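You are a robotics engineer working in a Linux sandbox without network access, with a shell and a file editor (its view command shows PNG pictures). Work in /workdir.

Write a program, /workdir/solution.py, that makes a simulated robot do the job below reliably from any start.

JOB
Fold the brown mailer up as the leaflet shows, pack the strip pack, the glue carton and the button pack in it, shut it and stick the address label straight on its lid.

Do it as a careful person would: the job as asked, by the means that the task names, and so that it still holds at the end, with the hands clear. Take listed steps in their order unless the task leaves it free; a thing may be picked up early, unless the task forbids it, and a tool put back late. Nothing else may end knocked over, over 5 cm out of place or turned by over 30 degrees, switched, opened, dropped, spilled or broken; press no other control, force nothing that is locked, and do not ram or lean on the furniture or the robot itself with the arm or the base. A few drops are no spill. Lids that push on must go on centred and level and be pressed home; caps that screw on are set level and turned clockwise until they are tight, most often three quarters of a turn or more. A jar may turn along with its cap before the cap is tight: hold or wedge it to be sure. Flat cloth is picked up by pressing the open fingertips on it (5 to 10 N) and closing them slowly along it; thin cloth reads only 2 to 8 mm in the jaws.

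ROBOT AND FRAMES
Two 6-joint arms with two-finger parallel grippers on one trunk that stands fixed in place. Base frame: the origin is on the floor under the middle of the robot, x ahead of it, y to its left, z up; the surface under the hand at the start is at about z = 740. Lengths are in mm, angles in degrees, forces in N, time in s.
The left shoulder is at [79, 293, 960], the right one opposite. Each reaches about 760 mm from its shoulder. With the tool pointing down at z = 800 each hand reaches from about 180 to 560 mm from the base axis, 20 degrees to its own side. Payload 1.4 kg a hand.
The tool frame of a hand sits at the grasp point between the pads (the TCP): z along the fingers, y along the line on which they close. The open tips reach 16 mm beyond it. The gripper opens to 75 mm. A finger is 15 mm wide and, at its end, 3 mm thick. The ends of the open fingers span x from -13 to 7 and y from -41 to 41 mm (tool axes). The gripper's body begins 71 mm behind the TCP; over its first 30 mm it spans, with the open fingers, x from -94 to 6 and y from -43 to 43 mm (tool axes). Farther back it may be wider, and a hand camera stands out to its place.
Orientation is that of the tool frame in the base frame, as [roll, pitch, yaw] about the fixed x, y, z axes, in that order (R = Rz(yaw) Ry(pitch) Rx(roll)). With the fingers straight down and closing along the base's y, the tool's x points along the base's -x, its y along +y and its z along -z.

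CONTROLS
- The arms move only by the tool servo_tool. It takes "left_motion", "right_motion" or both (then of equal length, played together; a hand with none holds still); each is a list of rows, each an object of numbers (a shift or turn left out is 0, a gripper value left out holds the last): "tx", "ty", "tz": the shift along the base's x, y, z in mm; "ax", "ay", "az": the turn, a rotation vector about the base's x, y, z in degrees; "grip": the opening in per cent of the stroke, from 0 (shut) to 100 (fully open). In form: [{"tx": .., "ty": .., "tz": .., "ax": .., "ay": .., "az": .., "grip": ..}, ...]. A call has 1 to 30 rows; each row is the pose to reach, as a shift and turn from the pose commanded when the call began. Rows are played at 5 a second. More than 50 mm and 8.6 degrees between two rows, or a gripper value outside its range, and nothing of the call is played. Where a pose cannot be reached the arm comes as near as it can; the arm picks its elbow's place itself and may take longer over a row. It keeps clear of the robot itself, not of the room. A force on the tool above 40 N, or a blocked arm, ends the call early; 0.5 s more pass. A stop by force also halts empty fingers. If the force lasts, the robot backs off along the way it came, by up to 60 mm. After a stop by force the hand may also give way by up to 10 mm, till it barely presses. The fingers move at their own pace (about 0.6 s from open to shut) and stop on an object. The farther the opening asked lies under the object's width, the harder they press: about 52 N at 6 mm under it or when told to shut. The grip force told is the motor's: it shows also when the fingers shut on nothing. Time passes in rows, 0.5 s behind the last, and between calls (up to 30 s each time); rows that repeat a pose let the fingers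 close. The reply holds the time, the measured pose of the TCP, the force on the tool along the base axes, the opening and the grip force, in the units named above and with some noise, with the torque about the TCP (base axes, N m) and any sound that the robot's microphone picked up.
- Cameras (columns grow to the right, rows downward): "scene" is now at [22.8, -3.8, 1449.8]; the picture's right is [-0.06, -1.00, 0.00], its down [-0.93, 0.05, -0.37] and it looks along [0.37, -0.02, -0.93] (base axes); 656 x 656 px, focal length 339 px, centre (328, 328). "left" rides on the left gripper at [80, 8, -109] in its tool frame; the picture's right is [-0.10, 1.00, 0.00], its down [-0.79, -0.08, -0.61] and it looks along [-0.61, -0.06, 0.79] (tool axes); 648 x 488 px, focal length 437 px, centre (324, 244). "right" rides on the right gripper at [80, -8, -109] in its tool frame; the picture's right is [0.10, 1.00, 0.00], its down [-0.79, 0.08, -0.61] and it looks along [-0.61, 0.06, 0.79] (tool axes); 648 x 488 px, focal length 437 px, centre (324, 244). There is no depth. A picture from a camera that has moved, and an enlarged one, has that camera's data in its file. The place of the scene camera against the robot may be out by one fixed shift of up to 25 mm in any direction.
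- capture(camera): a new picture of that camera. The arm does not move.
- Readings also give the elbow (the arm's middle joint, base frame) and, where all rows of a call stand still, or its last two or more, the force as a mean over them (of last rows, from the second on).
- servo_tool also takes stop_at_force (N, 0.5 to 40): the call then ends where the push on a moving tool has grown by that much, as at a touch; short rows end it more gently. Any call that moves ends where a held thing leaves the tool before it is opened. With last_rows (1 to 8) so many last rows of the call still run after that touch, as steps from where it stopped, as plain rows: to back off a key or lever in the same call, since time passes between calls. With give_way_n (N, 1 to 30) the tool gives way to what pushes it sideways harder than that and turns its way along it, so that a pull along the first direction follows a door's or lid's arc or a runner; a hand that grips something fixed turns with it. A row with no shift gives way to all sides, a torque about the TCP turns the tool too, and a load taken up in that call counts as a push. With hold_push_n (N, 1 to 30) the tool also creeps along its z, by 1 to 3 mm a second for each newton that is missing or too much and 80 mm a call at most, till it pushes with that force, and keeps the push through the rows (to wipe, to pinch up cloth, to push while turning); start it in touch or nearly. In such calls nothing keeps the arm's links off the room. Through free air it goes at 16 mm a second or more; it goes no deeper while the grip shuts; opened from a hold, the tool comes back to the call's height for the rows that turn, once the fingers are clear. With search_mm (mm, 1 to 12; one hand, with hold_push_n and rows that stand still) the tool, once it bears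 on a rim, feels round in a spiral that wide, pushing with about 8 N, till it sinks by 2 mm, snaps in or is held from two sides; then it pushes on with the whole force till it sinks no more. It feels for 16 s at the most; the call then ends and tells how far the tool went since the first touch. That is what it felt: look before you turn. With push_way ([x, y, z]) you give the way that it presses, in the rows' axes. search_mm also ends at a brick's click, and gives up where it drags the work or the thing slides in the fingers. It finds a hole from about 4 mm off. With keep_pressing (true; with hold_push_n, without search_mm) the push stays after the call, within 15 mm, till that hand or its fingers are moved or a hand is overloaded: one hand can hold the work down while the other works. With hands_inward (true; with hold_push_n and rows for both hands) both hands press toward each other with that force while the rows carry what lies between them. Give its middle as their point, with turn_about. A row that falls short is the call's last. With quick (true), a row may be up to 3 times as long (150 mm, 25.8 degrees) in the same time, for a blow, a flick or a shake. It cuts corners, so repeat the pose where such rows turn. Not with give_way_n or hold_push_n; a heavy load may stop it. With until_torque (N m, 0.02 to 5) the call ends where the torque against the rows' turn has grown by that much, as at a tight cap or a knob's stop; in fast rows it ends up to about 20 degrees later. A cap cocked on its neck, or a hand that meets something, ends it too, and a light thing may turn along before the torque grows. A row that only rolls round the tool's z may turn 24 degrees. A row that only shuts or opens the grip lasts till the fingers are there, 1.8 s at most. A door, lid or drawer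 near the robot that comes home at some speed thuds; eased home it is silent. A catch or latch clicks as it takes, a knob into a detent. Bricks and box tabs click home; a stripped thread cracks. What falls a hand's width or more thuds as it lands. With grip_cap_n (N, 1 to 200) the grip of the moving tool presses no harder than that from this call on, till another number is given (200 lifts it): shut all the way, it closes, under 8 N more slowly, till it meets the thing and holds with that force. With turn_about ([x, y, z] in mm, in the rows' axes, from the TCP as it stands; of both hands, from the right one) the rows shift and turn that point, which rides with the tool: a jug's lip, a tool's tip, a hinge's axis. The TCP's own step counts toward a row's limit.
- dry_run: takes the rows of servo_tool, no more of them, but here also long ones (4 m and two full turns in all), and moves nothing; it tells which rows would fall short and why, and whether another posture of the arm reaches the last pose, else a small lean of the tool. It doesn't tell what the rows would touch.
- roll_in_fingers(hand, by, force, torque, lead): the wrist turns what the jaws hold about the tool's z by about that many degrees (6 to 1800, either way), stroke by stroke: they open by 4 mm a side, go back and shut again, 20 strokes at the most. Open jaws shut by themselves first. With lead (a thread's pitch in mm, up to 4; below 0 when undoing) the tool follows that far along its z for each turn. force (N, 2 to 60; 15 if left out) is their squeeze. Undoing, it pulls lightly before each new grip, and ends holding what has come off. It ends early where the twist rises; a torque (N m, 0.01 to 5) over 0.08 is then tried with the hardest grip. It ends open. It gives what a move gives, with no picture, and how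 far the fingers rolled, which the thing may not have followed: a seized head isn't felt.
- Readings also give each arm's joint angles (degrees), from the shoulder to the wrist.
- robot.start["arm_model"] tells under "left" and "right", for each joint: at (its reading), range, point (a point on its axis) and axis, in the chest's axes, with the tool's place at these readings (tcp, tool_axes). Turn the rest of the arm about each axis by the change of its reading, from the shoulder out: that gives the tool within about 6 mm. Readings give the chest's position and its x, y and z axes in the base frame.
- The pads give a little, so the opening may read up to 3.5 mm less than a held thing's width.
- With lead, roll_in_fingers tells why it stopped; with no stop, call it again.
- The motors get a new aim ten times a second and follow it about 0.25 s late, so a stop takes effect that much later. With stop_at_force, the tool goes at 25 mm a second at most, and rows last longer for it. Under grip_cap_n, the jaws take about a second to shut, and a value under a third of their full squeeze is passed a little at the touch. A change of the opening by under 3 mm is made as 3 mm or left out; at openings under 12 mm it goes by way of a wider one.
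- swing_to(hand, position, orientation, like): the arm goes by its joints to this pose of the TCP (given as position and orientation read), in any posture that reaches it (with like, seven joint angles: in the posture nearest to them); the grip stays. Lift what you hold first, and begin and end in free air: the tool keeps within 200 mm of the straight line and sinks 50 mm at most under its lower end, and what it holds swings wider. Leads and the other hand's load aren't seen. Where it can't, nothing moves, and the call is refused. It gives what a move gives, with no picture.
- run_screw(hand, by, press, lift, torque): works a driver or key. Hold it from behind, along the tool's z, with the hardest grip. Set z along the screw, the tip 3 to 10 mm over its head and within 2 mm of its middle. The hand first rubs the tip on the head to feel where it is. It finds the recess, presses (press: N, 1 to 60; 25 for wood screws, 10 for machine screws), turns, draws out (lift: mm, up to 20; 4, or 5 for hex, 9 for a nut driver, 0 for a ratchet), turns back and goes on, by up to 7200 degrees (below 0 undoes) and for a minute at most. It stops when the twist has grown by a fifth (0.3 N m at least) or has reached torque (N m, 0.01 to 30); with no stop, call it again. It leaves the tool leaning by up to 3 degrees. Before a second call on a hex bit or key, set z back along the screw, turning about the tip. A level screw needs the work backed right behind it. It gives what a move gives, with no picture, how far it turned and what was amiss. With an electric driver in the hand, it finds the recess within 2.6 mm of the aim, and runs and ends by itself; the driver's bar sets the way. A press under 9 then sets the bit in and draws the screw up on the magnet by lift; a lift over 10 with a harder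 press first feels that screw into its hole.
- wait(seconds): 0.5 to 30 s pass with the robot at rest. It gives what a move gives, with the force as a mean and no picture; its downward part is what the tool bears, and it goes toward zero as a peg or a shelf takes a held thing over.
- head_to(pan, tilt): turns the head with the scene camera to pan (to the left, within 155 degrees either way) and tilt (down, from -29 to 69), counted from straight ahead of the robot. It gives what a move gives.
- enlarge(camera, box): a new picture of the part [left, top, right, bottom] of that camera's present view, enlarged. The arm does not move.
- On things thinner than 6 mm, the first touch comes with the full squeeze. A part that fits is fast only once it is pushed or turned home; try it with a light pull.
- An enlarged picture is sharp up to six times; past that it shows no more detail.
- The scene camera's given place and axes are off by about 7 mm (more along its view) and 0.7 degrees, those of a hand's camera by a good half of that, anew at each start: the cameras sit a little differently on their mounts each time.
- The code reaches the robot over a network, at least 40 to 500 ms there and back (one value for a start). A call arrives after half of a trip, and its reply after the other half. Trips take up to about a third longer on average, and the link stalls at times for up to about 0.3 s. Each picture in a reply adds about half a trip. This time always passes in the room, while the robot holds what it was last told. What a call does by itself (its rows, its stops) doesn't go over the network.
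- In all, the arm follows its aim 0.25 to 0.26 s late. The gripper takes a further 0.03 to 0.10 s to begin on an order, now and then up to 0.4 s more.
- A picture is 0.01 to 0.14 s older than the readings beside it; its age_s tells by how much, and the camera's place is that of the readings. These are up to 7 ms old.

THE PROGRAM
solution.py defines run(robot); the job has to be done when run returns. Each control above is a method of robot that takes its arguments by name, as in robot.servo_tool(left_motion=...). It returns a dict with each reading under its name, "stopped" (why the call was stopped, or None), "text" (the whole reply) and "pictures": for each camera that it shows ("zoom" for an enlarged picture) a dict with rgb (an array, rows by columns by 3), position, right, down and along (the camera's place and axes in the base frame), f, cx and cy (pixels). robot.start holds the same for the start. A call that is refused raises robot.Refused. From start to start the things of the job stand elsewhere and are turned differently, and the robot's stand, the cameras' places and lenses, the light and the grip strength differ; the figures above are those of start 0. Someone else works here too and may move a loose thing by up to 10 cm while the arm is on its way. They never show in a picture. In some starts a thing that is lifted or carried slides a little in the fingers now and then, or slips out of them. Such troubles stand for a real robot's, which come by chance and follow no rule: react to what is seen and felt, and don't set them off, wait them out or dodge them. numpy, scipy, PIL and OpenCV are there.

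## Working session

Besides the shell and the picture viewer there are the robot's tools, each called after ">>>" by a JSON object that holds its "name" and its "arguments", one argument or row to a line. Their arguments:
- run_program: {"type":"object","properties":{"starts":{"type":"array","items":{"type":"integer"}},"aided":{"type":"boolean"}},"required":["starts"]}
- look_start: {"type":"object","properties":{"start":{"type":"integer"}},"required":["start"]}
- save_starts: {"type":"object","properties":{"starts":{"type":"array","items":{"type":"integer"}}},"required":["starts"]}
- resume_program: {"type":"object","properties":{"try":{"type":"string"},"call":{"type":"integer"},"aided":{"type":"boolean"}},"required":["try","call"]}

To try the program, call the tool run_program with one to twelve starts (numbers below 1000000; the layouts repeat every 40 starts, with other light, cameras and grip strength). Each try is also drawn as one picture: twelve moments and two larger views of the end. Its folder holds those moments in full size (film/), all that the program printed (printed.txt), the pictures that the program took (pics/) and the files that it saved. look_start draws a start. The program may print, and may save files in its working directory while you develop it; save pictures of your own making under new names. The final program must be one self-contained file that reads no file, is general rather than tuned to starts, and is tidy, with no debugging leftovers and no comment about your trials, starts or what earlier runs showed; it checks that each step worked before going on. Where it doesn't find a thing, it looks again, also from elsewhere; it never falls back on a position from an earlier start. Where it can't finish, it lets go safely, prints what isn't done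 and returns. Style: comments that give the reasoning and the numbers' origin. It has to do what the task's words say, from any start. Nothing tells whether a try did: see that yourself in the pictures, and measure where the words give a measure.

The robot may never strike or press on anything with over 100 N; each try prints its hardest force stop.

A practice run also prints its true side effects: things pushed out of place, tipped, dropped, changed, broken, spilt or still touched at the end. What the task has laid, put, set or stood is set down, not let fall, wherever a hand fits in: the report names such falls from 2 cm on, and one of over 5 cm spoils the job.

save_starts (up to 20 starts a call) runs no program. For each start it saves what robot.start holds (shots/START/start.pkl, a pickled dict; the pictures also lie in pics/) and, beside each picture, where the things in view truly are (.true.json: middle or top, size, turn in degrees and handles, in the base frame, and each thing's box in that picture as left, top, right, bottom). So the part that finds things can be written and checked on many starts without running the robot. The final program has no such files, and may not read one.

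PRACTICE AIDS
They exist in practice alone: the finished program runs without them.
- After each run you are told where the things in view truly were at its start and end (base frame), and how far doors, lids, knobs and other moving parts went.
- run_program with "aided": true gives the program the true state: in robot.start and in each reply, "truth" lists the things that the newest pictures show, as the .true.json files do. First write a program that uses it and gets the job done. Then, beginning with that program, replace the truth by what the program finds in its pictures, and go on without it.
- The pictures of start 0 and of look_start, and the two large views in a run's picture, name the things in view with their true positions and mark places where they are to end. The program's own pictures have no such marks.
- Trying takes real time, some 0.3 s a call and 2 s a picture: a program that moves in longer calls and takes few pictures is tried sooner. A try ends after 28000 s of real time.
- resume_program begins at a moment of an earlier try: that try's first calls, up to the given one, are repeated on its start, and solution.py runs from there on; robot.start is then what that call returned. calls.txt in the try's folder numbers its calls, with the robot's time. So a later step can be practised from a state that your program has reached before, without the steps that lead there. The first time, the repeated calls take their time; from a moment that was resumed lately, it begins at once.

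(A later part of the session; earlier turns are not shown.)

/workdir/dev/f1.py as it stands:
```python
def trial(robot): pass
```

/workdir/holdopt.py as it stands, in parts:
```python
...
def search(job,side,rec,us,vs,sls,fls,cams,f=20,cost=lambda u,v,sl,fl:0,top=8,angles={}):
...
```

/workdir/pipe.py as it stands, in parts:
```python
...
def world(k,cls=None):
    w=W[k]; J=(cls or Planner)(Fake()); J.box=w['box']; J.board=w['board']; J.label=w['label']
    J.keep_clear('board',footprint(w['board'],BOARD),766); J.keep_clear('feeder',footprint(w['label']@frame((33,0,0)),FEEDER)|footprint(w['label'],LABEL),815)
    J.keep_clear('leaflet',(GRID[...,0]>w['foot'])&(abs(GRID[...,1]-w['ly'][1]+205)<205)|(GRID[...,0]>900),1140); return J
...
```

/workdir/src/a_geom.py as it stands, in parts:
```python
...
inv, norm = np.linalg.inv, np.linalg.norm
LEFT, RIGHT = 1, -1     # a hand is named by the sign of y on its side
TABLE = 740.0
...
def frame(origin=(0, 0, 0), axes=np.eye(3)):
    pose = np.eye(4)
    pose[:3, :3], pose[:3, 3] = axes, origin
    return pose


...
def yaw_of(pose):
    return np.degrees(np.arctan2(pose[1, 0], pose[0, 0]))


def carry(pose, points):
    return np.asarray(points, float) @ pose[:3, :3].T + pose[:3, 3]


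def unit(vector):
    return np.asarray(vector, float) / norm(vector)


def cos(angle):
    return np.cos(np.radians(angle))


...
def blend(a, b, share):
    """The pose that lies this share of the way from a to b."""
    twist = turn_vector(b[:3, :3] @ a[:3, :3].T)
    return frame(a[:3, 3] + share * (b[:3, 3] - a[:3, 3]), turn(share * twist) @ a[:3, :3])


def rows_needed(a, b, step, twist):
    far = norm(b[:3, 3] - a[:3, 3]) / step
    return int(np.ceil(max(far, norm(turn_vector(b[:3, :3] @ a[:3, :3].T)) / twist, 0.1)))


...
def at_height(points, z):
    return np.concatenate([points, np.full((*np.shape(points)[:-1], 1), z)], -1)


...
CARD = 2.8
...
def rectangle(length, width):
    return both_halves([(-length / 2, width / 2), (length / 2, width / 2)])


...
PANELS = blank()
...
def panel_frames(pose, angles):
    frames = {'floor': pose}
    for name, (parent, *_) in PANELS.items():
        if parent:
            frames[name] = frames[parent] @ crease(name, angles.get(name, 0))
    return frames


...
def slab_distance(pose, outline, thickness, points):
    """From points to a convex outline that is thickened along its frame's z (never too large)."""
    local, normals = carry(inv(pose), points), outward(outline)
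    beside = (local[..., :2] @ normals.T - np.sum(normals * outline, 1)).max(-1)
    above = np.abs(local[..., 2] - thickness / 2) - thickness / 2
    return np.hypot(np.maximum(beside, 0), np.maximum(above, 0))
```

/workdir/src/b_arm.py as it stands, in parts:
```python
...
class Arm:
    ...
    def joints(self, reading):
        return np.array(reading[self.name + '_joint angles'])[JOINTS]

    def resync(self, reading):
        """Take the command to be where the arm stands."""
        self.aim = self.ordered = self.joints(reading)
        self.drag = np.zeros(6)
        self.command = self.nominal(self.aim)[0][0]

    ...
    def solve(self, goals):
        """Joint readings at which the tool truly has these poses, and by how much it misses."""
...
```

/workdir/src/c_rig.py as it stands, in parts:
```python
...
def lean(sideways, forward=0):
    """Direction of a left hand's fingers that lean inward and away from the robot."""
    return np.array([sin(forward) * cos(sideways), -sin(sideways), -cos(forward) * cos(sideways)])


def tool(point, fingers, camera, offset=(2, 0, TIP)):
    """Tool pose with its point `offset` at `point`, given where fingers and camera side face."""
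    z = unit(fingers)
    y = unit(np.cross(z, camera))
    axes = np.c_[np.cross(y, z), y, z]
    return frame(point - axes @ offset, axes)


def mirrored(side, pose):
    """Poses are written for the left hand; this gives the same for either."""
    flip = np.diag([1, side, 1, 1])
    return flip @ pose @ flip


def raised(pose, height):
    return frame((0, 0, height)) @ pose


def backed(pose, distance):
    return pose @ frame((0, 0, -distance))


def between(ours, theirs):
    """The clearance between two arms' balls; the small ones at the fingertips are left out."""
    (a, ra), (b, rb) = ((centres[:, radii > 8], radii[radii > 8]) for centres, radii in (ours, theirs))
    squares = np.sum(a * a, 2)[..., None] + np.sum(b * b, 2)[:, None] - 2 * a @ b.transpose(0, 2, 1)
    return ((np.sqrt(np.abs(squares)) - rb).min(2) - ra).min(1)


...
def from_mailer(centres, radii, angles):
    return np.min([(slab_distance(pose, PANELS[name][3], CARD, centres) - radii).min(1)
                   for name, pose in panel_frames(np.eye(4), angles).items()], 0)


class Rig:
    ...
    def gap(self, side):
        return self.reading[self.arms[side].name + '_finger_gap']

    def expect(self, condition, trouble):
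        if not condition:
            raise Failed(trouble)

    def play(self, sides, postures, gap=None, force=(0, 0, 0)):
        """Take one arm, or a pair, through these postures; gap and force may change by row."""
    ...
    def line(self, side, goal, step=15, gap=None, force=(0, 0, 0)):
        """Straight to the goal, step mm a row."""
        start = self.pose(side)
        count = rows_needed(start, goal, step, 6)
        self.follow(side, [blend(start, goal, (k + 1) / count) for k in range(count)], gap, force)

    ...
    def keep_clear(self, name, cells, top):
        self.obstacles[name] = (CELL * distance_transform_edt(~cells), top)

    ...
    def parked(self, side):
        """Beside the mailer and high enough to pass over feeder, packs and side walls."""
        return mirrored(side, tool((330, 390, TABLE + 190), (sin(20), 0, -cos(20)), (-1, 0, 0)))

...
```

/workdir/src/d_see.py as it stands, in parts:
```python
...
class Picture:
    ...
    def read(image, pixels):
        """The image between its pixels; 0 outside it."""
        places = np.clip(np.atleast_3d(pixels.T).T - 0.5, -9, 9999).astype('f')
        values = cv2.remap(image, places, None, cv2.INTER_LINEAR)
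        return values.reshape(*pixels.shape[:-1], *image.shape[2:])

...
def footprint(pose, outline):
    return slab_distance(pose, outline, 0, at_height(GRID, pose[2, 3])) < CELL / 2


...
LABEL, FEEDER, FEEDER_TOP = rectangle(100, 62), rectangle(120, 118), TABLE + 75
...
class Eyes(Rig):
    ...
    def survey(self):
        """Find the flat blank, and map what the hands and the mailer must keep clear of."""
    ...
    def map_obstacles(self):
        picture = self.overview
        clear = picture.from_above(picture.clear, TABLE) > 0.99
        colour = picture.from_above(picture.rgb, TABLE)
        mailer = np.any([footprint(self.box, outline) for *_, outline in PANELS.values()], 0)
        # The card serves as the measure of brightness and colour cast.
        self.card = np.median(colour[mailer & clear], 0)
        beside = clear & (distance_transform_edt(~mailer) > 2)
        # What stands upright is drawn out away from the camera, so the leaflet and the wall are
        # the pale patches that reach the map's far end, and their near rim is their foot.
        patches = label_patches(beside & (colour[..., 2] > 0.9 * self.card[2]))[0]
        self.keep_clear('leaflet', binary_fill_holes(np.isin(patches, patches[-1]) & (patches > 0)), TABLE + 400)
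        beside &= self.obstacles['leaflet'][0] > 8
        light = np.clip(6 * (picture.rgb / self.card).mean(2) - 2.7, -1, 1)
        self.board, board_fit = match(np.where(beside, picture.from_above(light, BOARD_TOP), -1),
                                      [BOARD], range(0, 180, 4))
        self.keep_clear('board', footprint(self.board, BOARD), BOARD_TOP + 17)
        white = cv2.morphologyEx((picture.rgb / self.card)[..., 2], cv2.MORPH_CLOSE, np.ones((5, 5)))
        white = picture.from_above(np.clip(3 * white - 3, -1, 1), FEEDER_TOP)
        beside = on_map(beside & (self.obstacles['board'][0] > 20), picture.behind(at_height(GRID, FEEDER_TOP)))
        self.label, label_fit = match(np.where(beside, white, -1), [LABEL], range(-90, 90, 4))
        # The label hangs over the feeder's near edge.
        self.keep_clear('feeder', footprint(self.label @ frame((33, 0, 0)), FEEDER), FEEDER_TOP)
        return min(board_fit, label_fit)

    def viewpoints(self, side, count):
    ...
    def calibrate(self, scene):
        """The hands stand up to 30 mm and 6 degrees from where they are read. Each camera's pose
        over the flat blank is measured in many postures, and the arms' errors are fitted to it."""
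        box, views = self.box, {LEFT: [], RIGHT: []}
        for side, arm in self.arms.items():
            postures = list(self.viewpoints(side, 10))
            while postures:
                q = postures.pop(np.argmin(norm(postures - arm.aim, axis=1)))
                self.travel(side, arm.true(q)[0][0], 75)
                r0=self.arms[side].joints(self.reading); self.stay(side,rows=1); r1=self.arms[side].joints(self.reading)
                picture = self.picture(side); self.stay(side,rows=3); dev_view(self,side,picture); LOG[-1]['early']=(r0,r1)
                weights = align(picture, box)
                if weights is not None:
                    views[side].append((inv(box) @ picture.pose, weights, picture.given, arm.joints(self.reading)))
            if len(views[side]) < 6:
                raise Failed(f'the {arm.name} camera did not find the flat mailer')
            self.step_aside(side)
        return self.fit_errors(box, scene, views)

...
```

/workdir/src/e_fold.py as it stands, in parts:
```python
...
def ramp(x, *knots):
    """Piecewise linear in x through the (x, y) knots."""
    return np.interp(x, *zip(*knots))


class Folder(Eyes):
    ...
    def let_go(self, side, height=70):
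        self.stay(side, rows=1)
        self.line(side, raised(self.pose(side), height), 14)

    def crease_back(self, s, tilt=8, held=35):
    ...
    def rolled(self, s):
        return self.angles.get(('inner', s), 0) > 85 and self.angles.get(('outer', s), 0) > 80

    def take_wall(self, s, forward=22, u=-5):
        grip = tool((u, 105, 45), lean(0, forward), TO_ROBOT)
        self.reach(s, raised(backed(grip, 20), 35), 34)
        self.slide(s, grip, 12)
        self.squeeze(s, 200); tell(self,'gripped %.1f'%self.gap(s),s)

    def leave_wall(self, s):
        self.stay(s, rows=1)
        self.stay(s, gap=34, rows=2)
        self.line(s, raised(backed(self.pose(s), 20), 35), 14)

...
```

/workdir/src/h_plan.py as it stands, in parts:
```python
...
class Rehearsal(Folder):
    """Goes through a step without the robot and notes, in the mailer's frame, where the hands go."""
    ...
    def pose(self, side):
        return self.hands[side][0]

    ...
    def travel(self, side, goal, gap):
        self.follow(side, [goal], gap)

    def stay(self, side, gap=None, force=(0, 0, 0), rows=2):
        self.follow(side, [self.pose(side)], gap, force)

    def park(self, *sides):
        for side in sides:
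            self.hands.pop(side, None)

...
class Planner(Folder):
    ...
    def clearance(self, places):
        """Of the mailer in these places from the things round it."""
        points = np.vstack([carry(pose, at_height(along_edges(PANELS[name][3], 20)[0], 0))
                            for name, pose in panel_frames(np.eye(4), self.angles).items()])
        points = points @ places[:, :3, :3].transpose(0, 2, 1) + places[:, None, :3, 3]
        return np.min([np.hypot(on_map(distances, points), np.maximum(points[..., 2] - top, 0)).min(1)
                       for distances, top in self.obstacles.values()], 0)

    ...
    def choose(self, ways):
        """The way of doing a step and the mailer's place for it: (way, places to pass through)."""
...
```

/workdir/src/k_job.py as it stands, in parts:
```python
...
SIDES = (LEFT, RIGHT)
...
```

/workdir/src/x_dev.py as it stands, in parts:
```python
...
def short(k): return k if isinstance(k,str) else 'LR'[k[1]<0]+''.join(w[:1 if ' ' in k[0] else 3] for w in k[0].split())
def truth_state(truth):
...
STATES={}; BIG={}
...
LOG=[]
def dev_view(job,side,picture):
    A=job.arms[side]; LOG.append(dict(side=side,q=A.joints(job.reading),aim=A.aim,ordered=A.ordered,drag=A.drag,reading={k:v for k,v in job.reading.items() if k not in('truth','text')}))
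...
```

```bash
cd /workdir && cat src/h_plan.py src/k_job.py src/x_dev.py mk.sh pipe.py dry.py
```

```text
# ---------------------------------------------------------------- choosing where a step is done

class Rehearsal(Folder):
    """Goes through a step without the robot and notes, in the mailer's frame, where the hands go."""

    def __init__(self, rig, step):
        self.robot, self.reading, self.arms = None, rig.reading, rig.arms
        self.box, self.angles = np.eye(4), dict(rig.angles)
        self.hands = {}     # side: (pose, gap, force)
        self.notes = []     # (side, hands, angles)
        step(self)

    def pose(self, side):
        return self.hands[side][0]

    actual = pose

    def follow(self, side, poses, gap=None, force=(0, 0, 0)):
        for pose, width, push in zip(poses, np.broadcast_to(gap, len(poses)), np.broadcast_to(force, (len(poses), 3))):
            self.hands[side] = (pose, self.hands[side][1] if width is None else width, push)
            # Poses near to one that is noted add nothing.
            if all(rows_needed(pose, hands[side][0], 30, 10) > 1 or norm(push - hands[side][2]) > 6
                   or hands.get(-side) is not self.hands.get(-side) for s, hands, _ in self.notes if s == side):
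                self.notes.append((side, dict(self.hands), dict(self.angles)))

    def travel(self, side, goal, gap):
        self.follow(side, [goal], gap)

    def stay(self, side, gap=None, force=(0, 0, 0), rows=2):
        self.follow(side, [self.pose(side)], gap, force)

    def park(self, *sides):
        for side in sides:
            self.hands.pop(side, None)

    def skip(self, *_, **__):
        pass

    squeeze = look = expect = skip


class Planner(Folder):

    def margins(self, note, places):
        """For each place of the mailer, the millimetres to spare at this moment of a rehearsal."""
        side, hands, angles = note
        margins, true, ordered = {}, {}, {}
        for s, (pose, gap, force) in hands.items():
            arm = self.arms[s]
            q, miss = arm.solve(places @ pose)
            wound = q + arm.wind(q, places[:, :3, :3] @ force)
            true[s], ordered[s] = arm.balls(q, gap), arm.balls(wound, gap, as_read=True)
            if s == side:
                # A degree counts like 3 mm. A nearly straight elbow is hard to steer.
                margins['joints'] = 3 * np.minimum(
                    np.minimum(q - arm.limits[0] - (4, 4, 15, 4, 4, 4), arm.limits[1] - 4 - q).min(1),
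                    np.minimum(wound - arm.limits[0], arm.limits[1] - wound).min(1) + 4) - miss
        centres, radii = true[side]
        margins.update({name: gap - 10 for name, gap in self.surroundings(centres, radii).items()})
        wrist = (centres[:, -12:] - places[:, None, :3, 3]) @ places[:, :3, :3]
        margins['wrist'] = from_mailer(wrist, radii[-12:], angles)
        # The robot itself refuses commands that come too near its plate or its other arm.
        margins['commanded plate'] = from_plate(*ordered[side]) - 12
        if len(hands) == 2:
            margins['arm'] = between(*true.values()) - 10
            margins['commanded arm'] = between(*ordered.values()) - 28
        return margins

    def spare(self, notes, places, least=-10):
        """The least margin of a whole rehearsal at each place; hopeless places drop out early."""
        spare = np.full(len(places), np.inf)
        for k in np.random.default_rng(0).permutation(len(notes)):
            alive = np.flatnonzero(spare > least)
            if len(alive):
                worst = np.min(list(self.margins(notes[k], places[alive]).values()), 0)
                spare[alive] = np.minimum(spare[alive], worst)
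        return spare

    def clearance(self, places):
        """Of the mailer in these places from the things round it."""
        points = np.vstack([carry(pose, at_height(along_edges(PANELS[name][3], 20)[0], 0))
                            for name, pose in panel_frames(np.eye(4), self.angles).items()])
        points = points @ places[:, :3, :3].transpose(0, 2, 1) + places[:, None, :3, 3]
        return np.min([np.hypot(on_map(distances, points), np.maximum(points[..., 2] - top, 0)).min(1)
                       for distances, top in self.obstacles.values()], 0)

    def within_reach(self):
        """A grid of places round the mailer's, their clearance, and in how many steps over the grid
        the mailer can be slid there without touching anything."""
        x, y = self.box[:2, 3]
        turns = np.arange(-130, 131, 4) - 2
        turns = turns[(np.abs(yaw_of(self.box) + turns) < 36) | (turns * (yaw_of(self.box) + turns) <= 0)]
        xs, ys = (np.arange(-n, n + 1) * step for n, step in ((15, 10), (22, 15)))
        xs, ys = xs[np.abs(x + xs - 385) < 105], ys[np.abs(y + ys) < 270]
        xs, ys = np.union1d(xs, 0), np.union1d(ys, 0)
        places = np.array([[[flat(0, 0, yaw_of(self.box) + a)]] for a in turns]) + np.array(
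            [[frame((x + dx, y + dy, 0)) - np.eye(4) for dy in ys] for dx in xs])
        clear = np.array([self.clearance(layer.reshape(-1, 4, 4)) for layer in places]).reshape(places.shape[:3])
        reached = (turns == 0)[:, None, None] & (xs == 0)[:, None] & (ys == 0)
        free = clear >= min(10, clear[reached][0])
        steps = np.where(reached, 0, np.inf)
        for count in range(1, 60):
            reached = binary_dilation(reached, np.ones((3, 3, 3))) & free
            steps[reached & np.isinf(steps)] = count
        return places, clear, steps

    def choose(self, ways):
        """The way of doing a step and the mailer's place for it: (way, places to pass through)."""
        rehearsals = [Rehearsal(self, way).notes for way in ways]
        here = [self.spare(notes, self.box[None], -np.inf)[0] for notes in rehearsals]
        best = (max(here) + 8, ways[np.argmax(here)], None); self.why=(int(max(here)),)
        if max(here) < 3:
            places, clear, steps = self.within_reach()
            sparse = np.zeros(steps.shape, bool)
            sparse[::2, ::2, ::2] = True
            cells = np.argwhere(sparse & np.isfinite(steps) & (np.abs(places[..., 1, 0]) < sin(34)))
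            index = tuple(cells.T)
            # Short ways are better, and so is the middle, where most steps can be done.
            cost = (0.2 * steps[index] + norm(places[index][:, :2, 3] - (400, 0), axis=1) / 40
                    + 10 * np.abs(places[index][:, 1, 0]) + np.maximum(0, 20 - clear[index]) / 2)
            for way, notes in zip(ways, rehearsals):
                spare = self.spare(notes, places[index], max(best[0], -10))
                score = np.minimum(spare, 15 + spare / 4) - cost + cost.min()
                if score.max() > best[0]:
                    best = (score.max(), way, cells[score.argmax()]); self.why=(int(max(here)),int(spare[score.argmax()]))
        route = []
        cell = best[2]
        while cell is not None and steps[tuple(cell)] > 0:
            route.insert(0, places[tuple(cell)])
            near = np.argwhere(steps == steps[tuple(cell)] - 1)
            near = near[np.abs(near - cell).max(1) == 1]
            cell = near[np.argmax(np.minimum(clear[tuple(near.T)], 30) - norm(near - np.argwhere(steps == 0), axis=1))]
        return best[1], route


# ---------------------------------------------------------------- the job

SIDES = (LEFT, RIGHT)


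def ways(step, *choices):
    """Every way of calling a step with one value from each of the choices."""
    return [lambda rig, values=values: step(rig, *values) for values in product(*choices)]


TWISTS = [(10, -28), (15, -45)]
PLAN = [('crease_back', Folder.crease_back, SIDES, (8, 14), (35, 60)),
        ('crease_front', Folder.crease_front, SIDES, TWISTS[:1], (0, 25)),
        ('raise_lid', Folder.raise_lid, SIDES, TWISTS, (0, 20), (4, 14)),
        ('front', Folder.fold_front, SIDES),
        *[('ear', Folder.fold_ear, [s], [wall]) for s in SIDES for wall in ('back', 'front')],
        ('sfront', Folder.straighten, SIDES, ['front']), ('sback', Folder.straighten, SIDES, ['back']),
        *[('side', Folder.fold_side, [s], (-34, 0, 30)) for s in SIDES],
        *[('wing', Folder.fold_wing, [s]) for s in SIDES],
        ('tuck', Folder.fold_tuck, SIDES), ('shut', Folder.shut, SIDES)]


# ================= development hooks (not part of the final program)
import pickle, os, re
JOB=[None]
np.set_printoptions(precision=1,suppress=True,linewidth=200)
PAR36={1:np.array([[0.065, 0.147, 0.899, -2.134, -0.046, 0.711], [0.0, 0.037, -0.141, 0.491, 0.371, -0.122], [-7.065, -0.327, -1.522, 0.269, -0.996, -0.007]]),-1:np.array([[0.434, -1.282, 1.656, 4.505, 1.618, -2.029], [0.0, 0.075, -0.082, 0.601, 0.841, 0.019], [22.886, 4.805, -7.865, -0.238, -0.792, 0.048]])}
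TN={'front wall':'front','back wall':'back','lid':'lid','tuck flap':'tuck'}
for _s,_n in ((1,'left'),(-1,'right')):
    for _a,_b in (('front ear','front ear'),('back ear','back ear'),('lid wing','wing'),('outer wall','outer'),('wall top','top'),('inner wall','inner')): TN[_n+' '+_a]=(_b,_s)
def short(k): return k if isinstance(k,str) else 'LR'[k[1]<0]+''.join(w[:1 if ' ' in k[0] else 3] for w in k[0].split())
def truth_state(truth):
    d={t['name'].replace('brown mailer','').strip():t for t in truth or []}; ang={TN[k]:t['now'] for k,t in d.items() if k in TN}
    A=[];B=[]
    if '' in d: A.append((0,0)); B.append(d['']['centre'][:2])
    for k,t in d.items():
        if k in TN and PANELS[TN[k]][0]=='floor': A.append(PANELS[TN[k]][1]); B.append(t['pivot'][:2])
    if len(A)<2: return None,ang,d
    A=np.array(A,float)@[1,1j]; B=np.array(B,float)@[1,1j]; r=np.sum((B-B.mean())*np.conj(A-A.mean())); r/=abs(r); c=B.mean()-r*A.mean()
    return flat(c.real,c.imag,np.degrees(np.angle(r))),ang,d
def tell(job,label='',side=None,off=(2,0,16)):
    if type(job.robot).__name__ in('Fake','NoneType'): return
    M,ang,d=truth_state(job.reading.get('truth')); last=job.__dict__.setdefault('told',{}); s=''
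    if side: s=str(job.box[:3,:3].T@(carry(job.actual(side),off)-carry(job.pose(side),off)))
    if M is not None:
        p=np.r_[M[:2,3],yaw_of(M),d.get('',{}).get('tilt',0)]
        if np.abs(p-last.get('p',1e3)).max()>1: s+=' box'+str(p); last['p']=p
    job.angles.update(ang)
    for k,a in ang.items():
        if abs(a-last.get(k,0))>1.5: s+=' %s=%.0f'%(short(k),a); last[k]=a
    print('%.0f'%job.reading['t'],label,s)
def truth_look(job,snap=True):
    if type(job.robot).__name__ in('Fake','NoneType'): return
    if snap: job.reading=dict(job.reading,truth=job.robot.capture(camera='scene')['truth'])
    M,ang,d=truth_state(job.reading['truth']); job.angles.update(ang)
    if M is not None: job.box=M
    if 'brown mailer' not in str(job.reading['truth']): print('no truth')
def snap(job,name='snap',camera='scene'):
    if type(job.robot).__name__ in('Fake','NoneType'): return
    r=job.robot.capture(camera=camera); job.reading=dict(job.reading,truth=r.get('truth')); p=r['pictures'][camera]
    pickle.dump((p,job.reading,job.box,job.angles),open('%s_%d.pkl'%(name,job.reading['t']),'wb'))
def checkpoint(job,name):
    if type(job.robot).__name__=='Fake': print('--',name); return
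    JOB[0]=job; st={k:v for k,v in job.__dict__.items() if k not in('robot','reading')}
    pickle.dump(st,open('cp_%s.pkl'%name,'wb')); print('== cp',name,job.reading['t'])
def restore(cls,robot,run,name):
    job=cls.__new__(cls); job.__dict__.update(pickle.load(open(f'/workdir/runs/{run}/cp_{name}.pkl','rb'))); job.robot=robot; job.reading=robot.start; JOB[0]=job; return job
STATES={}; BIG={}
def keep(job):
    JOB[0]=job
    if 't' in job.reading:
        st={k:v for k,v in job.__dict__.items() if k not in('robot','reading','overview','obstacles') and not callable(v)}
        big=(job.__dict__.get('overview'),dict(job.obstacles)); key=(id(big[0]),*[id(v) for v in big[1].values()]); BIG.setdefault(key,big)
        STATES[job.reading['t']]=(pickle.dumps(st),BIG[key])
def _play(self,*a,_p=Rig.play,**k):
    "play" in self.__dict__ or keep(self)
    try: return _p(self,*a,**k)
    finally:
        "play" in self.__dict__ or keep(self)
Rig.play=_play
def _send(self,goals,_s=Rig.send,**k):
    try: return _s(self,goals,**k)
    finally:
        for l in self.reading.get('text','').split('\n'):
            if re.search('sound|heard|click|thud|left the tool',l): print('  !!',self.reading['t'],l[:70])
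Rig.send=_send
def back(robot,run,t=None,cls=None):
    import glob
    S=pickle.load(open(glob.glob('/workdir/runs/%s*/states.pkl'%run)[0],'rb')); t=robot.start['t'] if type(robot).__name__!='Fake' else t or max(S)
    k=max(x for x in S if x<t+.2); assert t-k<2.5,(k,t)
    cls=cls or Folder; job=cls.__new__(cls); job.__dict__.update(pickle.loads(S[k][0])); job.overview,job.obstacles=S[k][1][0],dict(S[k][1][1]); job.robot=robot; job.reading=robot.start; job.told={}; JOB[0]=job; return job
import sys as _sys
for _c in [v for v in list(globals().values()) if isinstance(v,type) and v.__module__==__name__]:
    _c.__module__='sol'
_m=type(_sys)('sol'); _m.__dict__.update(globals()); _sys.modules['sol']=_m
def run(robot):
    import traceback
    try: trial(robot)
    except Exception as e:
        print('FAILED',repr(e),[f.lineno for f in traceback.extract_tb(e.__traceback__)][1:])
        if 'stopped' in repr(e): print(JOB[0].reading['stopped'],[l for l in JOB[0].reading['text'].split('\n') if not re.match(r'(left|right)_(pos|ori|ft|el|gr|fin)|chest|head|t:',l)])
    if JOB[0]: keep(JOB[0])
    pickle.dump(STATES,open('states.pkl','wb'))
def thing(job,name):
    for t in job.reading.get('truth') or []:
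        if t['name']==name: return t
def told(job,name):
    t=thing(job,name); print('   ',name,t and (t['centre'],t['size'],t['yaw'],t.get('tilt'),t.get('foot_top_z')))
def zoom(job,point,half=45):
    if type(job.robot).__name__ in('Fake','NoneType'): return
    p=job.__dict__.get('scene') or job.robot.capture(camera='scene')['pictures']['scene']; job.scene={k:v for k,v in p.items() if k!='rgb'}
    c=np.array([p['right'],p['down'],p['along']])@(np.array(point)-p['position']); u,v=c[:2]/c[2]*p['f']+[p['cx'],p['cy']]
    job.reading=dict(job.reading,truth=job.robot.enlarge(camera='scene',box=[int(u-half),int(v-half),int(u+half),int(v+half)]).get('truth'))
LOG=[]
def dev_view(job,side,picture):
    A=job.arms[side]; LOG.append(dict(side=side,q=A.joints(job.reading),aim=A.aim,ordered=A.ordered,drag=A.drag,reading={k:v for k,v in job.reading.items() if k not in('truth','text')}))
SHOTS=[]
def _pic(self,shot,_i=Picture.__init__):
    self.index=len(SHOTS); SHOTS.append(shot); _i(self,shot)
Picture.__init__=_pic
cd /workdir; cat src/[a-w]_*.py src/x_dev.py dev/$1.py > solution.py
__name__='x'; exec(open('/workdir/plan.py').read())
W=pickle.load(open('worlds.pkl','rb'))
def world(k,cls=None):
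    w=W[k]; J=(cls or Planner)(Fake()); J.box=w['box']; J.board=w['board']; J.label=w['label']
    J.keep_clear('board',footprint(w['board'],BOARD),766); J.keep_clear('feeder',footprint(w['label']@frame((33,0,0)),FEEDER)|footprint(w['label'],LABEL),815)
    J.keep_clear('leaflet',(GRID[...,0]>w['foot'])&(abs(GRID[...,1]-w['ly'][1]+205)<205)|(GRID[...,0]>900),1140); return J
if sys.argv[0]=='pipe.py':
  for k in map(int,sys.argv[2:]):
    J=world(k); out=[]; t=time.time()
    for name,step,*ch in PLAN[slice(*map(int,sys.argv[1].split(':')))] :
        L=ways(step,*ch); way,route=J.choose(L); v=list(product(*ch))[L.index(way)]
        if route: J.box=route[-1]
        out.append('%s%s %s%s'%(name[:7],'LR'[v[0]<0],J.why[-1],'@%d,%d,%d'%(*J.box[:2,3],yaw_of(J.box)) if route else ''))
        R=Rehearsal(J,way)
        if J.why[-1]<0: out[-1]+=str({k:v for k,v in why(J,R.notes,J.box).items() if v<0})
        J.angles=R.angles
    print(k,'%.0fs'%(time.time()-t),' | '.join(out),flush=True)
import os,sys; os.chdir('/workdir')
exec(open('solution.py').read())
keep=lambda job:None
class Fake:
    fake=1
    def __init__(s): s.start=pickle.load(open('shots/36/start.pkl','rb'))
    def servo_tool(s,**k): return dict(s.start,truth=[],stopped=None,text='')
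    def wait(s,**k): return s.start
def watch(job,limit=8):
    job.actual=lambda s:job.arms[s].pose()
    play=job.play; log=[]
    for arm in job.arms.values():
        def order(q,f,arm=arm,o=arm.order):
            p=o(q,f); log.append(arm.ordered); return p
        arm.order=order
    def where(): return ([0]+[f.lineno for f in __import__('traceback').extract_stack() if f.name not in('follow','line','slide','stroke','<module>','hold','let_go','where','play2','stay','travel','reach','park')])[-1]
    def play2(side,q,gap=None,force=(0,0,0),miss=None):
        if not np.isscalar(side): return play(side,q,gap,force)
        q=np.array(q); A=job.arms[side]; B=job.arms[-side]; g=A.gap if gap is None else np.max(gap); del log[:]
        play(side,q,gap,force); c=np.array(log)
        r=job.room(side,q,g); aim=B.aim; B.aim=B.ordered; rc=job.room(side,c,g); B.aim=aim
        r['ARM']=rc['arm']; r['PLATE']=rc['plate']; L=A.limits; m=np.minimum(c-L[0],L[1]-c)
        w={short(k):'%d@%d'%(v.min(),v.argmin()) for k,v in r.items() if v.min()<{'ARM':30,'PLATE':25,'arm':12,'plate':15,'table':-3}.get(k,limit if k in SHOW else 0) and k not in HIDE}
        bad=miss is not None and miss.max()>2
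        if bad or m.min()<1.5 or w: print(where(),'LR'[side<0],len(q),'MISS %.0f@%d'%(miss.max(),miss.argmax()) if bad else '','J%d=%.0f@%d'%(m.min(0).argmin()+1,m.min(),m.min(1).argmin()) if m.min()<1.5 else '',w)
    def follow(side,poses,gap=None,force=(0,0,0)):
        q,miss=job.arms[side].solve(poses); play2(side,q,gap,force,miss)
    job.follow=follow; job.play=play2
SHOW=[]; HIDE=[]
def draw(job,size=330):
    out=[]; M=job.box; balls=[(a.balls(a.aim,a.gap)[0][0],a.balls(a.aim,a.gap)[1]) for a in job.arms.values()]
    for ax,sg in (((1,0),(-1,-1)),((0,2),(1,-1)),((1,2),(-1,-1))):
        im=np.full((size,size,3),255,'u1'); c=M[:3,3]+[20,0,150]; k=size/560
        pr=lambda P:((np.asarray(P)-c)[...,ax]*sg*k+size/2)
        for col,(C,r) in zip([(200,60,60),(60,60,200)],balls):
            for p,rr in zip(pr(C),r): cv2.circle(im,tuple((p*8).astype(int).tolist()),int(rr*k*8),col,1,cv2.LINE_AA,3)
        for n,F in panel_frames(M,job.angles).items():
            P=PANELS[n][3]; cv2.polylines(im,[(pr(carry(F,np.c_[P,np.full(len(P),1.4)]))*8).astype('i4')],True,(0,110,0),1,cv2.LINE_AA,3)
        out.append(im)
    return np.hstack(out)
def fake(x=365,y=-1,psi=6.8,cls=None):
    job=(cls or Folder)(Fake()); job.box=flat(x,y,psi); watch(job); job.park(1,-1); return job

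def near(job,side,limit=25,**angles):
    a={TNI.get(k,k):v for k,v in angles.items()}; A=job.arms[side]
    return {short(k):int(v[0]) for k,v in job.room(side,[A.aim],A.gap,a).items() if v[0]<limit and k not in('table','floor')}
TNI={short(k):k for k in PANELS}
Fake.enlarge=Fake.capture=Fake.head_to=lambda s,**k: s.start
```

```bash
cd /workdir && grep -n "def drag" -A32 v/e_fold_old.py; grep -n "def shift" -A14 v/e_fold_old.py; cat plan.py; ls dev | tr '\n' ' '; ls runs | tail -5; ls runs/068*
```

```text
129:    def drag(self, goal, spots):
130-        """Slide the mailer to a new pose under the fingertips of both hands."""
131-        sides, press = (LEFT, RIGHT), 10
132-        for side in sides:
133-            self.hold(side, *spots[side], lean(5, 10), (-0.3, 1, 0), press)
134-        grips = [inv(self.box) @ self.pose(side) for side in sides]
135-        # The card follows only some 78 % of the fingers' way.
136-        count = rows_needed(self.box, goal, 8, 2.5)
137-        way = [blend(self.box, goal, share) for share in np.linspace(0, 1.28, count + 2)[1:]]
138-        forces = [0.45 * press * unit((way[-1] @ grip - self.box @ grip)[:3, 3]) - (0, 0, press)
139-                  for grip in grips]
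140-        self.play(sides, [self.arms[side].solve([pose @ grip for pose in way])[0]
141-                          for side, grip in zip(sides, grips)], force=np.array(forces)[:, None])
142-        self.box = goal
143-        self.play(sides, [self.arms[side].solve([raised(way[-1] @ grip, z) for z in (0, 10, 20, 30)])[0]
144-                          for side, grip in zip(sides, grips)])
145-
146-    def fold_front(self, s):
147-        self.hold(-s, 18, 57, lean(26, 10), (0.1, 1, 0), 24); tell(self,'hold',-s); snap(self)
148-
149-        def push(a, out=0):
150-            radius = 58
151-            point = carry(crease('front', a), (-FLOOR_U - radius, 55, 0))
152-            if a < 70:      # the wall's edge lies against the pad, 15 mm over its end
153-                point[::2] = -FLOOR_U - 73 * cos(a) - out, max(3, 73 * sin(a) - 14)
154-            return pad(point, lean(ramp(a, (30, 10), (110, 38)), ramp(a, (50, 8), (110, 20))), OUTWARD, 30, (1, 0, 0))
155-        self.reach(s, raised(push(12, 12), 30), 30)
156-        self.slide(s, push(12, 12), 6)
157-        arc = span(12, 76, 4)
158-        load = self.push(s, [push(a) for a in arc], [(sin(max(a, 70)), 0, cos(max(a, 70))) for a in arc], 1.5, 7)
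159-        truth_look(self,False)
160-        arc = np.r_[span(80, 156, 4), [156] * 4]
161-        self.push(s, [push(a) for a in arc], [(sin(a + 8), 0, cos(a + 8)) for a in arc], load, 11)
289:    def shift(self, s, goal):
290-        """Slide the mailer by the wall that this hand holds, and hold it down at the goal."""
291-        grip = inv(self.box) @ self.pose(s)
292-        self.box = goal
293-        self.line(s, goal @ grip, 12); tell(self,'shifted',s)
294-        self.stay(s, force=(0, 0, -18)); tell(self,'held',s)
295-
296-    def leave_wall(self, s):
297-        self.stay(s, rows=1)
298-        self.stay(s, gap=34, rows=2)
299-        self.line(s, raised(backed(self.pose(s), 20), 35), 14)
300-
301-    def lid_frame(self, angle=None):
302-        return crease('back', self.angles['back']) @ crease('lid', self.angles.get('lid', 0) if angle is None else angle)
303-
exec(open('/workdir/dry.py').read())
import time
def A(**k):
    a={}
    for n,v in k.items():
        if n in('front','back','lid','tuck'): a[n]=v
        elif n=='ears': a.update({(w+' ear',s):v for w in('front','back') for s in(1,-1)})
        elif n=='rolled':
            for s in v: a.update({('outer',s):90,('top',s):81,('inner',s):99})
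        elif n=='wings':
            for s in v: a[('wing',s)]=100
    return a
UP=dict(front=86,back=86,ears=85); BOX=dict(front=88,back=88,ears=90,rolled=(1,-1))
def chain(j,s,u=-34):
    j.hold(-s,-25,40,lean(15,16),TO_ROBOT,20); j.lift_chain(s,u); j.angles['top',s]=25; j.angles['inner',s]=0; j.raise_side(s); j.roll(s)
def chain2(j,s,u=-30):
    j.take_wall(-s); j.stay(-s,force=(0,0,-18)); j.lift_chain(s,u); j.angles['top',s]=25; j.angles['inner',s]=0; j.raise_side(s); j.roll(s)
def wing(j,s): j.take_wall(-s,35,-30); j.stay(-s,force=(0,0,-18)); j.fold_wing(s)
STEPS={'crease_back':(lambda j:j.crease_back(1),{}),'raise_lid':(lambda j:j.raise_lid(1),A(back=13)),'front':(lambda j:j.fold_front(1),A(back=86,front=14)),
'bear':(lambda j:j.fold_ear(1,'back'),A(front=80,back=80)),'fear':(lambda j:j.fold_ear(1,'front'),A(front=80,back=75)),
'sfront':(lambda j:(j.hold(-1,-25,40,lean(15,16),TO_ROBOT,20),j.straighten(1,'front')),A(front=70,back=70,ears=83)),
'sback':(lambda j:(j.hold(-1,-25,40,lean(15,16),TO_ROBOT,20),j.straighten(1,'back')),A(front=82,back=70,ears=83)),
'chain':(lambda j:chain(j,1),A(**UP)),'chain2':(lambda j:chain2(j,1),A(**UP,rolled=(-1,))),'wing':(lambda j:wing(j,1),A(**BOX)),
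'tuck':(lambda j:j.fold_tuck(1),A(**BOX,wings=(1,-1))),'shut':(lambda j:j.shut(1),A(**BOX,wings=(1,-1),tuck=42))}
def why(J,notes,place):
    m={}
    for n in notes:
        for k,v in J.margins(n,place[None]).items(): m[k]=min(m.get(k,999),v[0])
    return {k:int(v) for k,v in m.items() if v<20}
def table(J,notes,xs=range(300,461,20),ys=range(200,-201,-50),ps=range(-30,31,10)):
    P=np.array([flat(x,y,p) for x in xs[::-1] for p in ps for y in ys]); t=time.time(); S=J.spare(notes,P).reshape(len(xs),len(ps),len(ys))
    print('    '+' '.join(('%d'%p).center(len(ys)) for p in ps),len(notes),'%.1fs'%(time.time()-t),'best %d'%S.max(),P[S.argmax()][:2,3],yaw_of(P[S.argmax()]).round(),why(J,notes,P[S.argmax()]))
    for x,r in zip(xs[::-1],S):
        if r.max()>-10: print(x,'|'.join(''.join(' ' if v<=-10 else '.' if v<0 else str(min(9,int(v/5))) for v in q) for q in r))
if __name__=='__main__':
    J=Planner(Fake())
    for n in sys.argv[1:] or STEPS:
        f,a=STEPS[n]; J.angles=a; print(n); table(J,Rehearsal(J,f).notes)
bot0.py bot1.py bot2.py e1.py e10.py e11.py e12.py e2.py e3.py e4.py e5.py e6.py e7.py e8.py e9.py f1.py f2.py kin.py model.py par36.py 066_start36
067_start36
068_start1
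068_start14
068_start36
runs/068_start1:
calls.txt
film
film.png
log.pkl
pics
printed.txt
solution.py
states.pkl

runs/068_start14:
calls.txt
film
film.png
log.pkl
pics
printed.txt
solution.py
states.pkl

runs/068_start36:
calls.txt
film
film.png
log.pkl
pics
printed.txt
solution.py
states.pkl
```

```bash
cd /workdir && python3 - <<'E'
import re
p='src/d_see.py'; s=open(p).read()
s=s.replace("""                r0=self.arms[side].joints(self.reading); self.stay(side,rows=1); r1=self.arms[side].joints(self.reading)
                picture = self.picture(side); self.stay(side,rows=3); dev_view(self,side,picture); LOG[-1]['early']=(r0,r1)
""","""                self.stay(side, rows=1)
                picture = self.picture(side)
""")
s=s.replace("""        self.keep_clear('feeder', footprint(self.label @ frame((33, 0, 0)), FEEDER), FEEDER_TOP)
""","""        self.keep_clear('feeder', footprint(self.label @ frame((33, 0, 0)), FEEDER)
                        | footprint(self.label, LABEL), FEEDER_TOP)
""")
open(p,'w').write(s)
p='src/h_plan.py'; s=open(p).read()
s=s.rstrip('\n')+'''

    def bring(self, ways):
        """Choose the way of doing a step, and slide the mailer to where that can be done."""
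        way, route = self.choose(ways)
        notes = Rehearsal(self, way).notes
        enough = min(10, self.spare(notes, route[-1][None], -np.inf)[0] - 4) if route else None
        for _ in range(8 if route else 0):
            # Straight legs of 110 mm and 30 degrees at most, as far along the route as is free.
            least = min(10, *self.clearance(np.array([self.box, *route]))) - 3
            for k, goal in enumerate(route[1:]):
                leg = np.array([blend(self.box, goal, share) for share in np.linspace(0, 1, 8)])
                if rows_needed(self.box, goal, 110, 30) > 1 or self.clearance(leg).min() < least:
                    route = route[k:]
                    break
            else:
                route = route[-1:]
            in_hand = [s for s in SIDES if self.rolled(s) and self.angles.get('lid', 0) < 30]
            self.shift(in_hand, route[0]) if in_hand else self.drag(route[0])
            self.park(*SIDES)
            self.look(); print('   leg',np.r_[route[0][:2,3],yaw_of(route[0])],np.r_[self.box[:2,3],yaw_of(self.box)])
            if len(route) == 1 and (rows_needed(self.box, route[0], 5, 1.5) <= 1
                                    or self.spare(notes, self.box[None], -np.inf)[0] > enough):
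                break
        return way

    def shift(self, sides, goal):
        """Slide the mailer by a rolled wall."""
        def spare(grip):
            notes = Rehearsal(self, lambda rig: rig.take_wall(*grip)).notes
            return self.spare(notes, np.array([self.box, goal]), -np.inf).min()

        s, forward, u = max(((s, *how) for s in sides for how in ((22, -5), (35, -15))), key=spare)
        self.take_wall(s, forward, u)
        grip, self.box = inv(self.box) @ self.pose(s), goal
        self.line(s, goal @ grip, 12)
        self.leave_wall(s)

    def drag(self, goal, press=10):
        """Slide the mailer under the fingertips of both hands, on the spots that suit best."""
        # The card follows only some 78 % of the fingers' way.
        shares = np.linspace(0, 1.28, rows_needed(self.box, goal, 8, 2.5) + 2)
        way = [blend(self.box, goal, share) for share in shares]
        top = 74 if self.angles.get('lid', 0) > 80 else CARD
        level = [(pose, PANELS[name][3]) for name, pose in panel_frames(np.eye(4), self.angles).items()
                 if abs(pose[2, 2]) > cos(6)]

        def on_card(place, point):
            around = carry(inv(place), point) + at_height(rectangle(24, 24), 0)
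            return np.min([slab_distance(*panel, CARD, around) for panel in level], 0).max() < 5

        def fingertip(side, point):
            forward = ramp(point[0], (380, 10), (620, 40))
            return mirrored(side, tool(point * (1, side, 1), lean(5, forward), (-0.3, 1, 0)))

        spots = np.array([(u, s * v, top) for u in (-100, -30, 0, 105, 205) for v in (60, 150, 220) for s in SIDES
                          if on_card(self.box, carry(self.box, (u, s * v, top)))
                          and on_card(goal, carry(way[-1], (u, s * v, top)))])
        worth, balls = {}, {}
        for side, arm in self.arms.items():
            worth[side] = np.full(len(spots), 25.0)
            for place, fingers in ((self.box, self.box), (goal, way[-1])):
                poses = np.array([fingertip(side, point) for point in carry(fingers, spots)])
                notes = [(side, {side: (inv(place) @ pose, 0, np.array([0, 0, -press]))}, self.angles) for pose in poses]
                centres, radii = balls[side, place is goal] = arm.balls(arm.solve(poses)[0], 0)
                # Raised by 25 mm, the hand must be clear of the mailer as well.
                worth[side] = np.min([worth[side], [self.spare([note], place[None], -np.inf)[0] for note in notes],
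                                      from_mailer(carry(inv(place), centres + (0, 0, 25)), radii, self.angles)], 0)
        pairs = np.array(list(product(range(len(spots)), repeat=2)))
        apart = np.min([between(*((balls[side, end][0][picks], radii) for side, picks in zip(SIDES, pairs.T)))
                        for end in (False, True)], 0)
        # Spots far apart steer the turn best.
        score = (np.min([worth[LEFT][pairs[:, 0]], worth[RIGHT][pairs[:, 1]], apart - 45], 0)
                 + np.minimum(norm(spots[pairs[:, 0]] - spots[pairs[:, 1]], axis=1), 300) / 30)
        self.expect(len(spots) and score.max() > 0, 'the hands cannot reach the mailer to slide it')
        paths = [[fingertip(side, carry(place, spot)) for place in way]
                 for side, spot in zip(SIDES, spots[pairs[score.argmax()]])]; print('   spots',spots[pairs[score.argmax()]].ravel(),int(score.max()))
        for side, path in zip(SIDES, paths):
            self.travel(side, raised(path[0], 30), 0)
            self.line(side, path[0], 8)
            self.stay(side, force=(0, 0, -press))
        # The table's friction is about 0.45.
        forces = [[press * (0.45 * unit((path[-1] - path[0])[:3, 3]) - (0, 0, 1))] for path in paths]
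        self.play(SIDES, [self.arms[side].solve(path[1:])[0] for side, path in zip(SIDES, paths)], force=forces)
        self.box = goal
        self.play(SIDES, [self.arms[side].solve([raised(path[-1], z) for z in (0, 10, 20, 35)])[0]
                          for side, path in zip(SIDES, paths)])
'''
open(p,'w').write(s)
p='src/a_geom.py'; s=open(p).read()
s=s.replace("LEFT, RIGHT = 1, -1     # a hand","SIDES = LEFT, RIGHT = 1, -1     # a hand")
open(p,'w').write(s)
open('src/k_job.py','w').write('''

# ---------------------------------------------------------------- the job

def ways(step, *choices):
    """Every way of calling a step with one value from each of the choices."""
    return [partial(lambda values, rig: step(rig, *values), values) for values in product(*choices)]


class Job(Planner):

    def withdraw(self):
        """After a mishap: let go, and back away along the fingers and upward."""
        for side, arm in self.arms.items():
            arm.resync(self.reading)
            if self.pose(side)[2, 3] < TABLE + 250 and rows_needed(self.pose(side), self.parked(side), 60, 30) > 1:
                try:
                    self.stay(side, gap=max(self.gap(side), 24), rows=3)
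                    self.play(side, arm.solve([raised(backed(self.pose(side), 10 * k), 8 * k) for k in range(1, 7)])[0])
                except Failed as trouble:
                    print('While backing away:', trouble)

    def work(self, what, done, creases, step, *choices):
        """Do a step until the scene camera shows it done."""
        for _ in range(3):
            if done():
                return
            try:
                way = self.bring(ways(step, *choices)); print('==',self.reading['t'],what,way.args[0],self.why)
                way(self)
            except Failed as trouble:
                print(f'{what}: {trouble}'); dev_trouble(self)
                self.withdraw()
            self.park(*SIDES)
            self.look(*creases)
        self.expect(done(), f'{what} did not work')

    def bend(self, name, least, step, *choices):
        self.work(f'Folding {name}', lambda: self.angles.get(name, 0) > least, [name], step, *choices)

    def start(self):
        self.calibrate(self.survey())
        self.picture()
        self.map_obstacles()

    def fold(self):
        twists = [(10, -28), (15, -45)]
        self.bend('back', 9, Folder.crease_back, SIDES, (8, 14), (35, 60))
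        self.bend('front', 8, Folder.crease_front, SIDES, twists[:1], (0, 25))
        self.bend('back', 65, Folder.raise_lid, SIDES, twists, (0, 20), (4, 14))
        self.bend('front', 65, Folder.fold_front, SIDES)
        for s, wall in product(SIDES, ('back', 'front')):
            self.bend((wall + ' ear', s), 65, Folder.fold_ear, [s], [wall])
        for wall in ('front', 'back'):
            self.bend(wall, 79, Folder.straighten, SIDES, [wall])
        for s in SIDES:
            self.work('Rolling a side wall', lambda: self.rolled(s), [('outer', s), ('top', s), ('inner', s)],
                      Folder.fold_side, [s], (-34, 0, 30))

    def close(self):
        for s in SIDES:
            self.bend(('wing', s), 80, Folder.fold_wing, [s])
        self.bend('tuck', 30, Folder.fold_tuck, SIDES)
        self.bend('lid', 85, Folder.shut, SIDES)
''')
p='src/x_dev.py'; s=open(p).read()
s=s.replace("    job.angles.update(ang)\n    for k,a in ang.items():","    for k,a in ang.items():")
s=s[:s.index('LOG=[]')]
s=re.sub(r"PAR36=.*\n","",s)
s=s[:s.index('def truth_look')]+s[s.index('STATES={}'):]
s=s.replace("cls=cls or Folder;","cls=cls or Job;")
s=s.replace("    pickle.dump(STATES,open('states.pkl','wb'))","    pickle.dump(STATES,open('states.pkl','wb')); pickle.dump(LOOKS,open('looks.pkl','wb')); open('tell.txt','w').write('\\n'.join(TELL)); print('cpu %.0f'%time.process_time())")
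s=s.replace("    print('%.0f'%job.reading['t'],label,s)","    TELL.append('%.0f %s %s'%(job.reading['t'],label,s))")
s=s.replace("if re.search('sound|heard|click|thud|left the tool',l): print('  !!',self.reading['t'],l[:70])","if re.search('sound|heard|click|thud|left the tool',l): TELL.append('  !! %s %s'%(self.reading['t'],l[:70]))")
s+='''LOOKS=[]; TELL=[]
def dev_trouble(job): print('   ',job.reading['t'],job.reading.get('stopped'),[l[:150] for l in job.reading.get('text','').split('\\n') if 'short' in l][:1])
def _print(*a,_p=print):
    TELL.append(' '.join(map(str,a))); _p(*a)
print=_print
def aided_look(job,*creases):
    if type(job.robot).__name__=='Fake': return
    pts=np.vstack([carry(F,at_height(PANELS[n][3],0)) for n,F in panel_frames(job.box,job.angles).items()])
    pts=np.vstack([pts+(dx,dy,0) for dx in(-45,45) for dy in(-45,45)])
    got=[]; en=job.robot.enlarge
    class R:
        def enlarge(s,**k): got.append(en(**k)); return got[0]
    rb,job.robot=job.robot,R(); p=job.picture(around=pts); job.robot=rb
    M,ang,d=truth_state(got[0]['truth']); job.reading=dict(job.reading,truth=got[0]['truth'])
    if not hasattr(job,'offset'): job.offset=job.box@inv(M); job.true_angles={}
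    before=(job.box,dict(job.angles)); miss=[short(k) for k in creases if k not in ang]
    if M is not None: job.box=job.offset@M
    job.angles.update(ang); shot=got[0]['pictures']['zoom']
    LOOKS.append(dict(t=job.reading['t'],creases=creases,before=before,box=job.box,angles=dict(job.angles),seen=list(ang),pose=p.pose,clear=cv2.imencode('.png',(255*p.clear).astype('u1'))[1],
        shot=dict(shot,rgb=cv2.imencode('.png',shot['rgb'])[1]),card=job.card,tilt=d.get('',{}).get('tilt',0)))
    print('   %.0f'%job.reading['t'],np.r_[job.box[:2,3],yaw_of(job.box)],' '.join('%s=%.0f'%(short(k),a) for k,a in ang.items() if abs(a-before[1].get(k,0))>3 or k in creases),'MISSING %s'%miss if miss or M is None else '')
'''
open(p,'w').write(s)
open('dev/f1.py','w').write('''
Eyes.look=aided_look
def trial(robot):
    job=Job(robot); job.start(); job.look(); job.fold(); job.close()
''')
E
sh mk.sh f1; cat > smoke2.py <<'E'
__name__='x'; import sys; exec(open('/workdir/pipe.py').read())
for k in map(int,sys.argv[1:]):
    J=world(k,Job); J.actual=J.pose; J.reading=dict(J.reading); J.gap=lambda s:3; t=time.time()
    J.park(1,-1)
    try: J.fold(); J.close()
    except Failed as e: print('FAILED',e)
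    print(k,time.time()-t)
E
sed -i 's/^    keep=lambda/keep=lambda/' dry.py; python3 smoke2.py 1 2>&1 | tail -50
```

```text
   spots [-100.    60.     2.8  205.   -60.     2.8] 34
   leg [425. -73. -53.] [425. -73. -53.]
   spots [-100.    60.     2.8  105.  -150.     2.8] 34
   leg [365. -73. -25.] [365. -73. -25.]
   spots [ -30.   150.     2.8  -30.  -150.     2.8] 34
   leg [365. -28.  -1.] [365. -28.  -1.]
== 0.0 Folding back (1, 8, 60) (-144, 23)
== 0.0 Folding front (-1, (10, -28), 0) (31,)
== 0.0 Folding back (-1, (15, -45), 20, 4) (11,)
== 0.0 Folding front (-1,) (2,)
== 0.0 Folding ('back ear', 1) (1, 'back') (10,)
== 0.0 Folding ('front ear', 1) (1, 'front') (21,)
== 0.0 Folding ('back ear', -1) (-1, 'back') (29,)
== 0.0 Folding ('front ear', -1) (-1, 'front') (26,)
== 0.0 Rolling a side wall (1, -34) (21,)
== 0.0 Rolling a side wall (-1, -34) (19,)
   leg [405. -28.  23.] [405. -28.  23.]
== 0.0 Folding ('wing', 1) (1,) (-8, 47)
   leg [445.  62.  -1.] [445.  62.  -1.]
== 0.0 Folding ('wing', -1) (-1,) (-135, 35)
   leg [465.  17. -29.] [465.  17. -29.]
   leg [475.   2. -33.] [475.   2. -33.]
== 0.0 Folding tuck (-1,) (-11, 90)
   leg [415. -73. -13.] [415. -73. -13.]
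   leg [ 385. -118.   -1.] [ 385. -118.   -1.]
== 0.0 Folding lid (-1,) (-51, 48)
== 0.0 Folding lid (-1,) (48,)
== 0.0 Folding lid (-1,) (48,)
FAILED Folding lid did not work
1 111.06931352615356
```

```bash
cd /workdir && python3 - <<'E'
p='src/e_fold.py'; s=open(p).read()
s=s.rstrip('\n')+"\n        self.angles.update(lid=91, tuck=88)\n"
open(p,'w').write(s)
E
sh mk.sh f1
```

```text
(no output)
```

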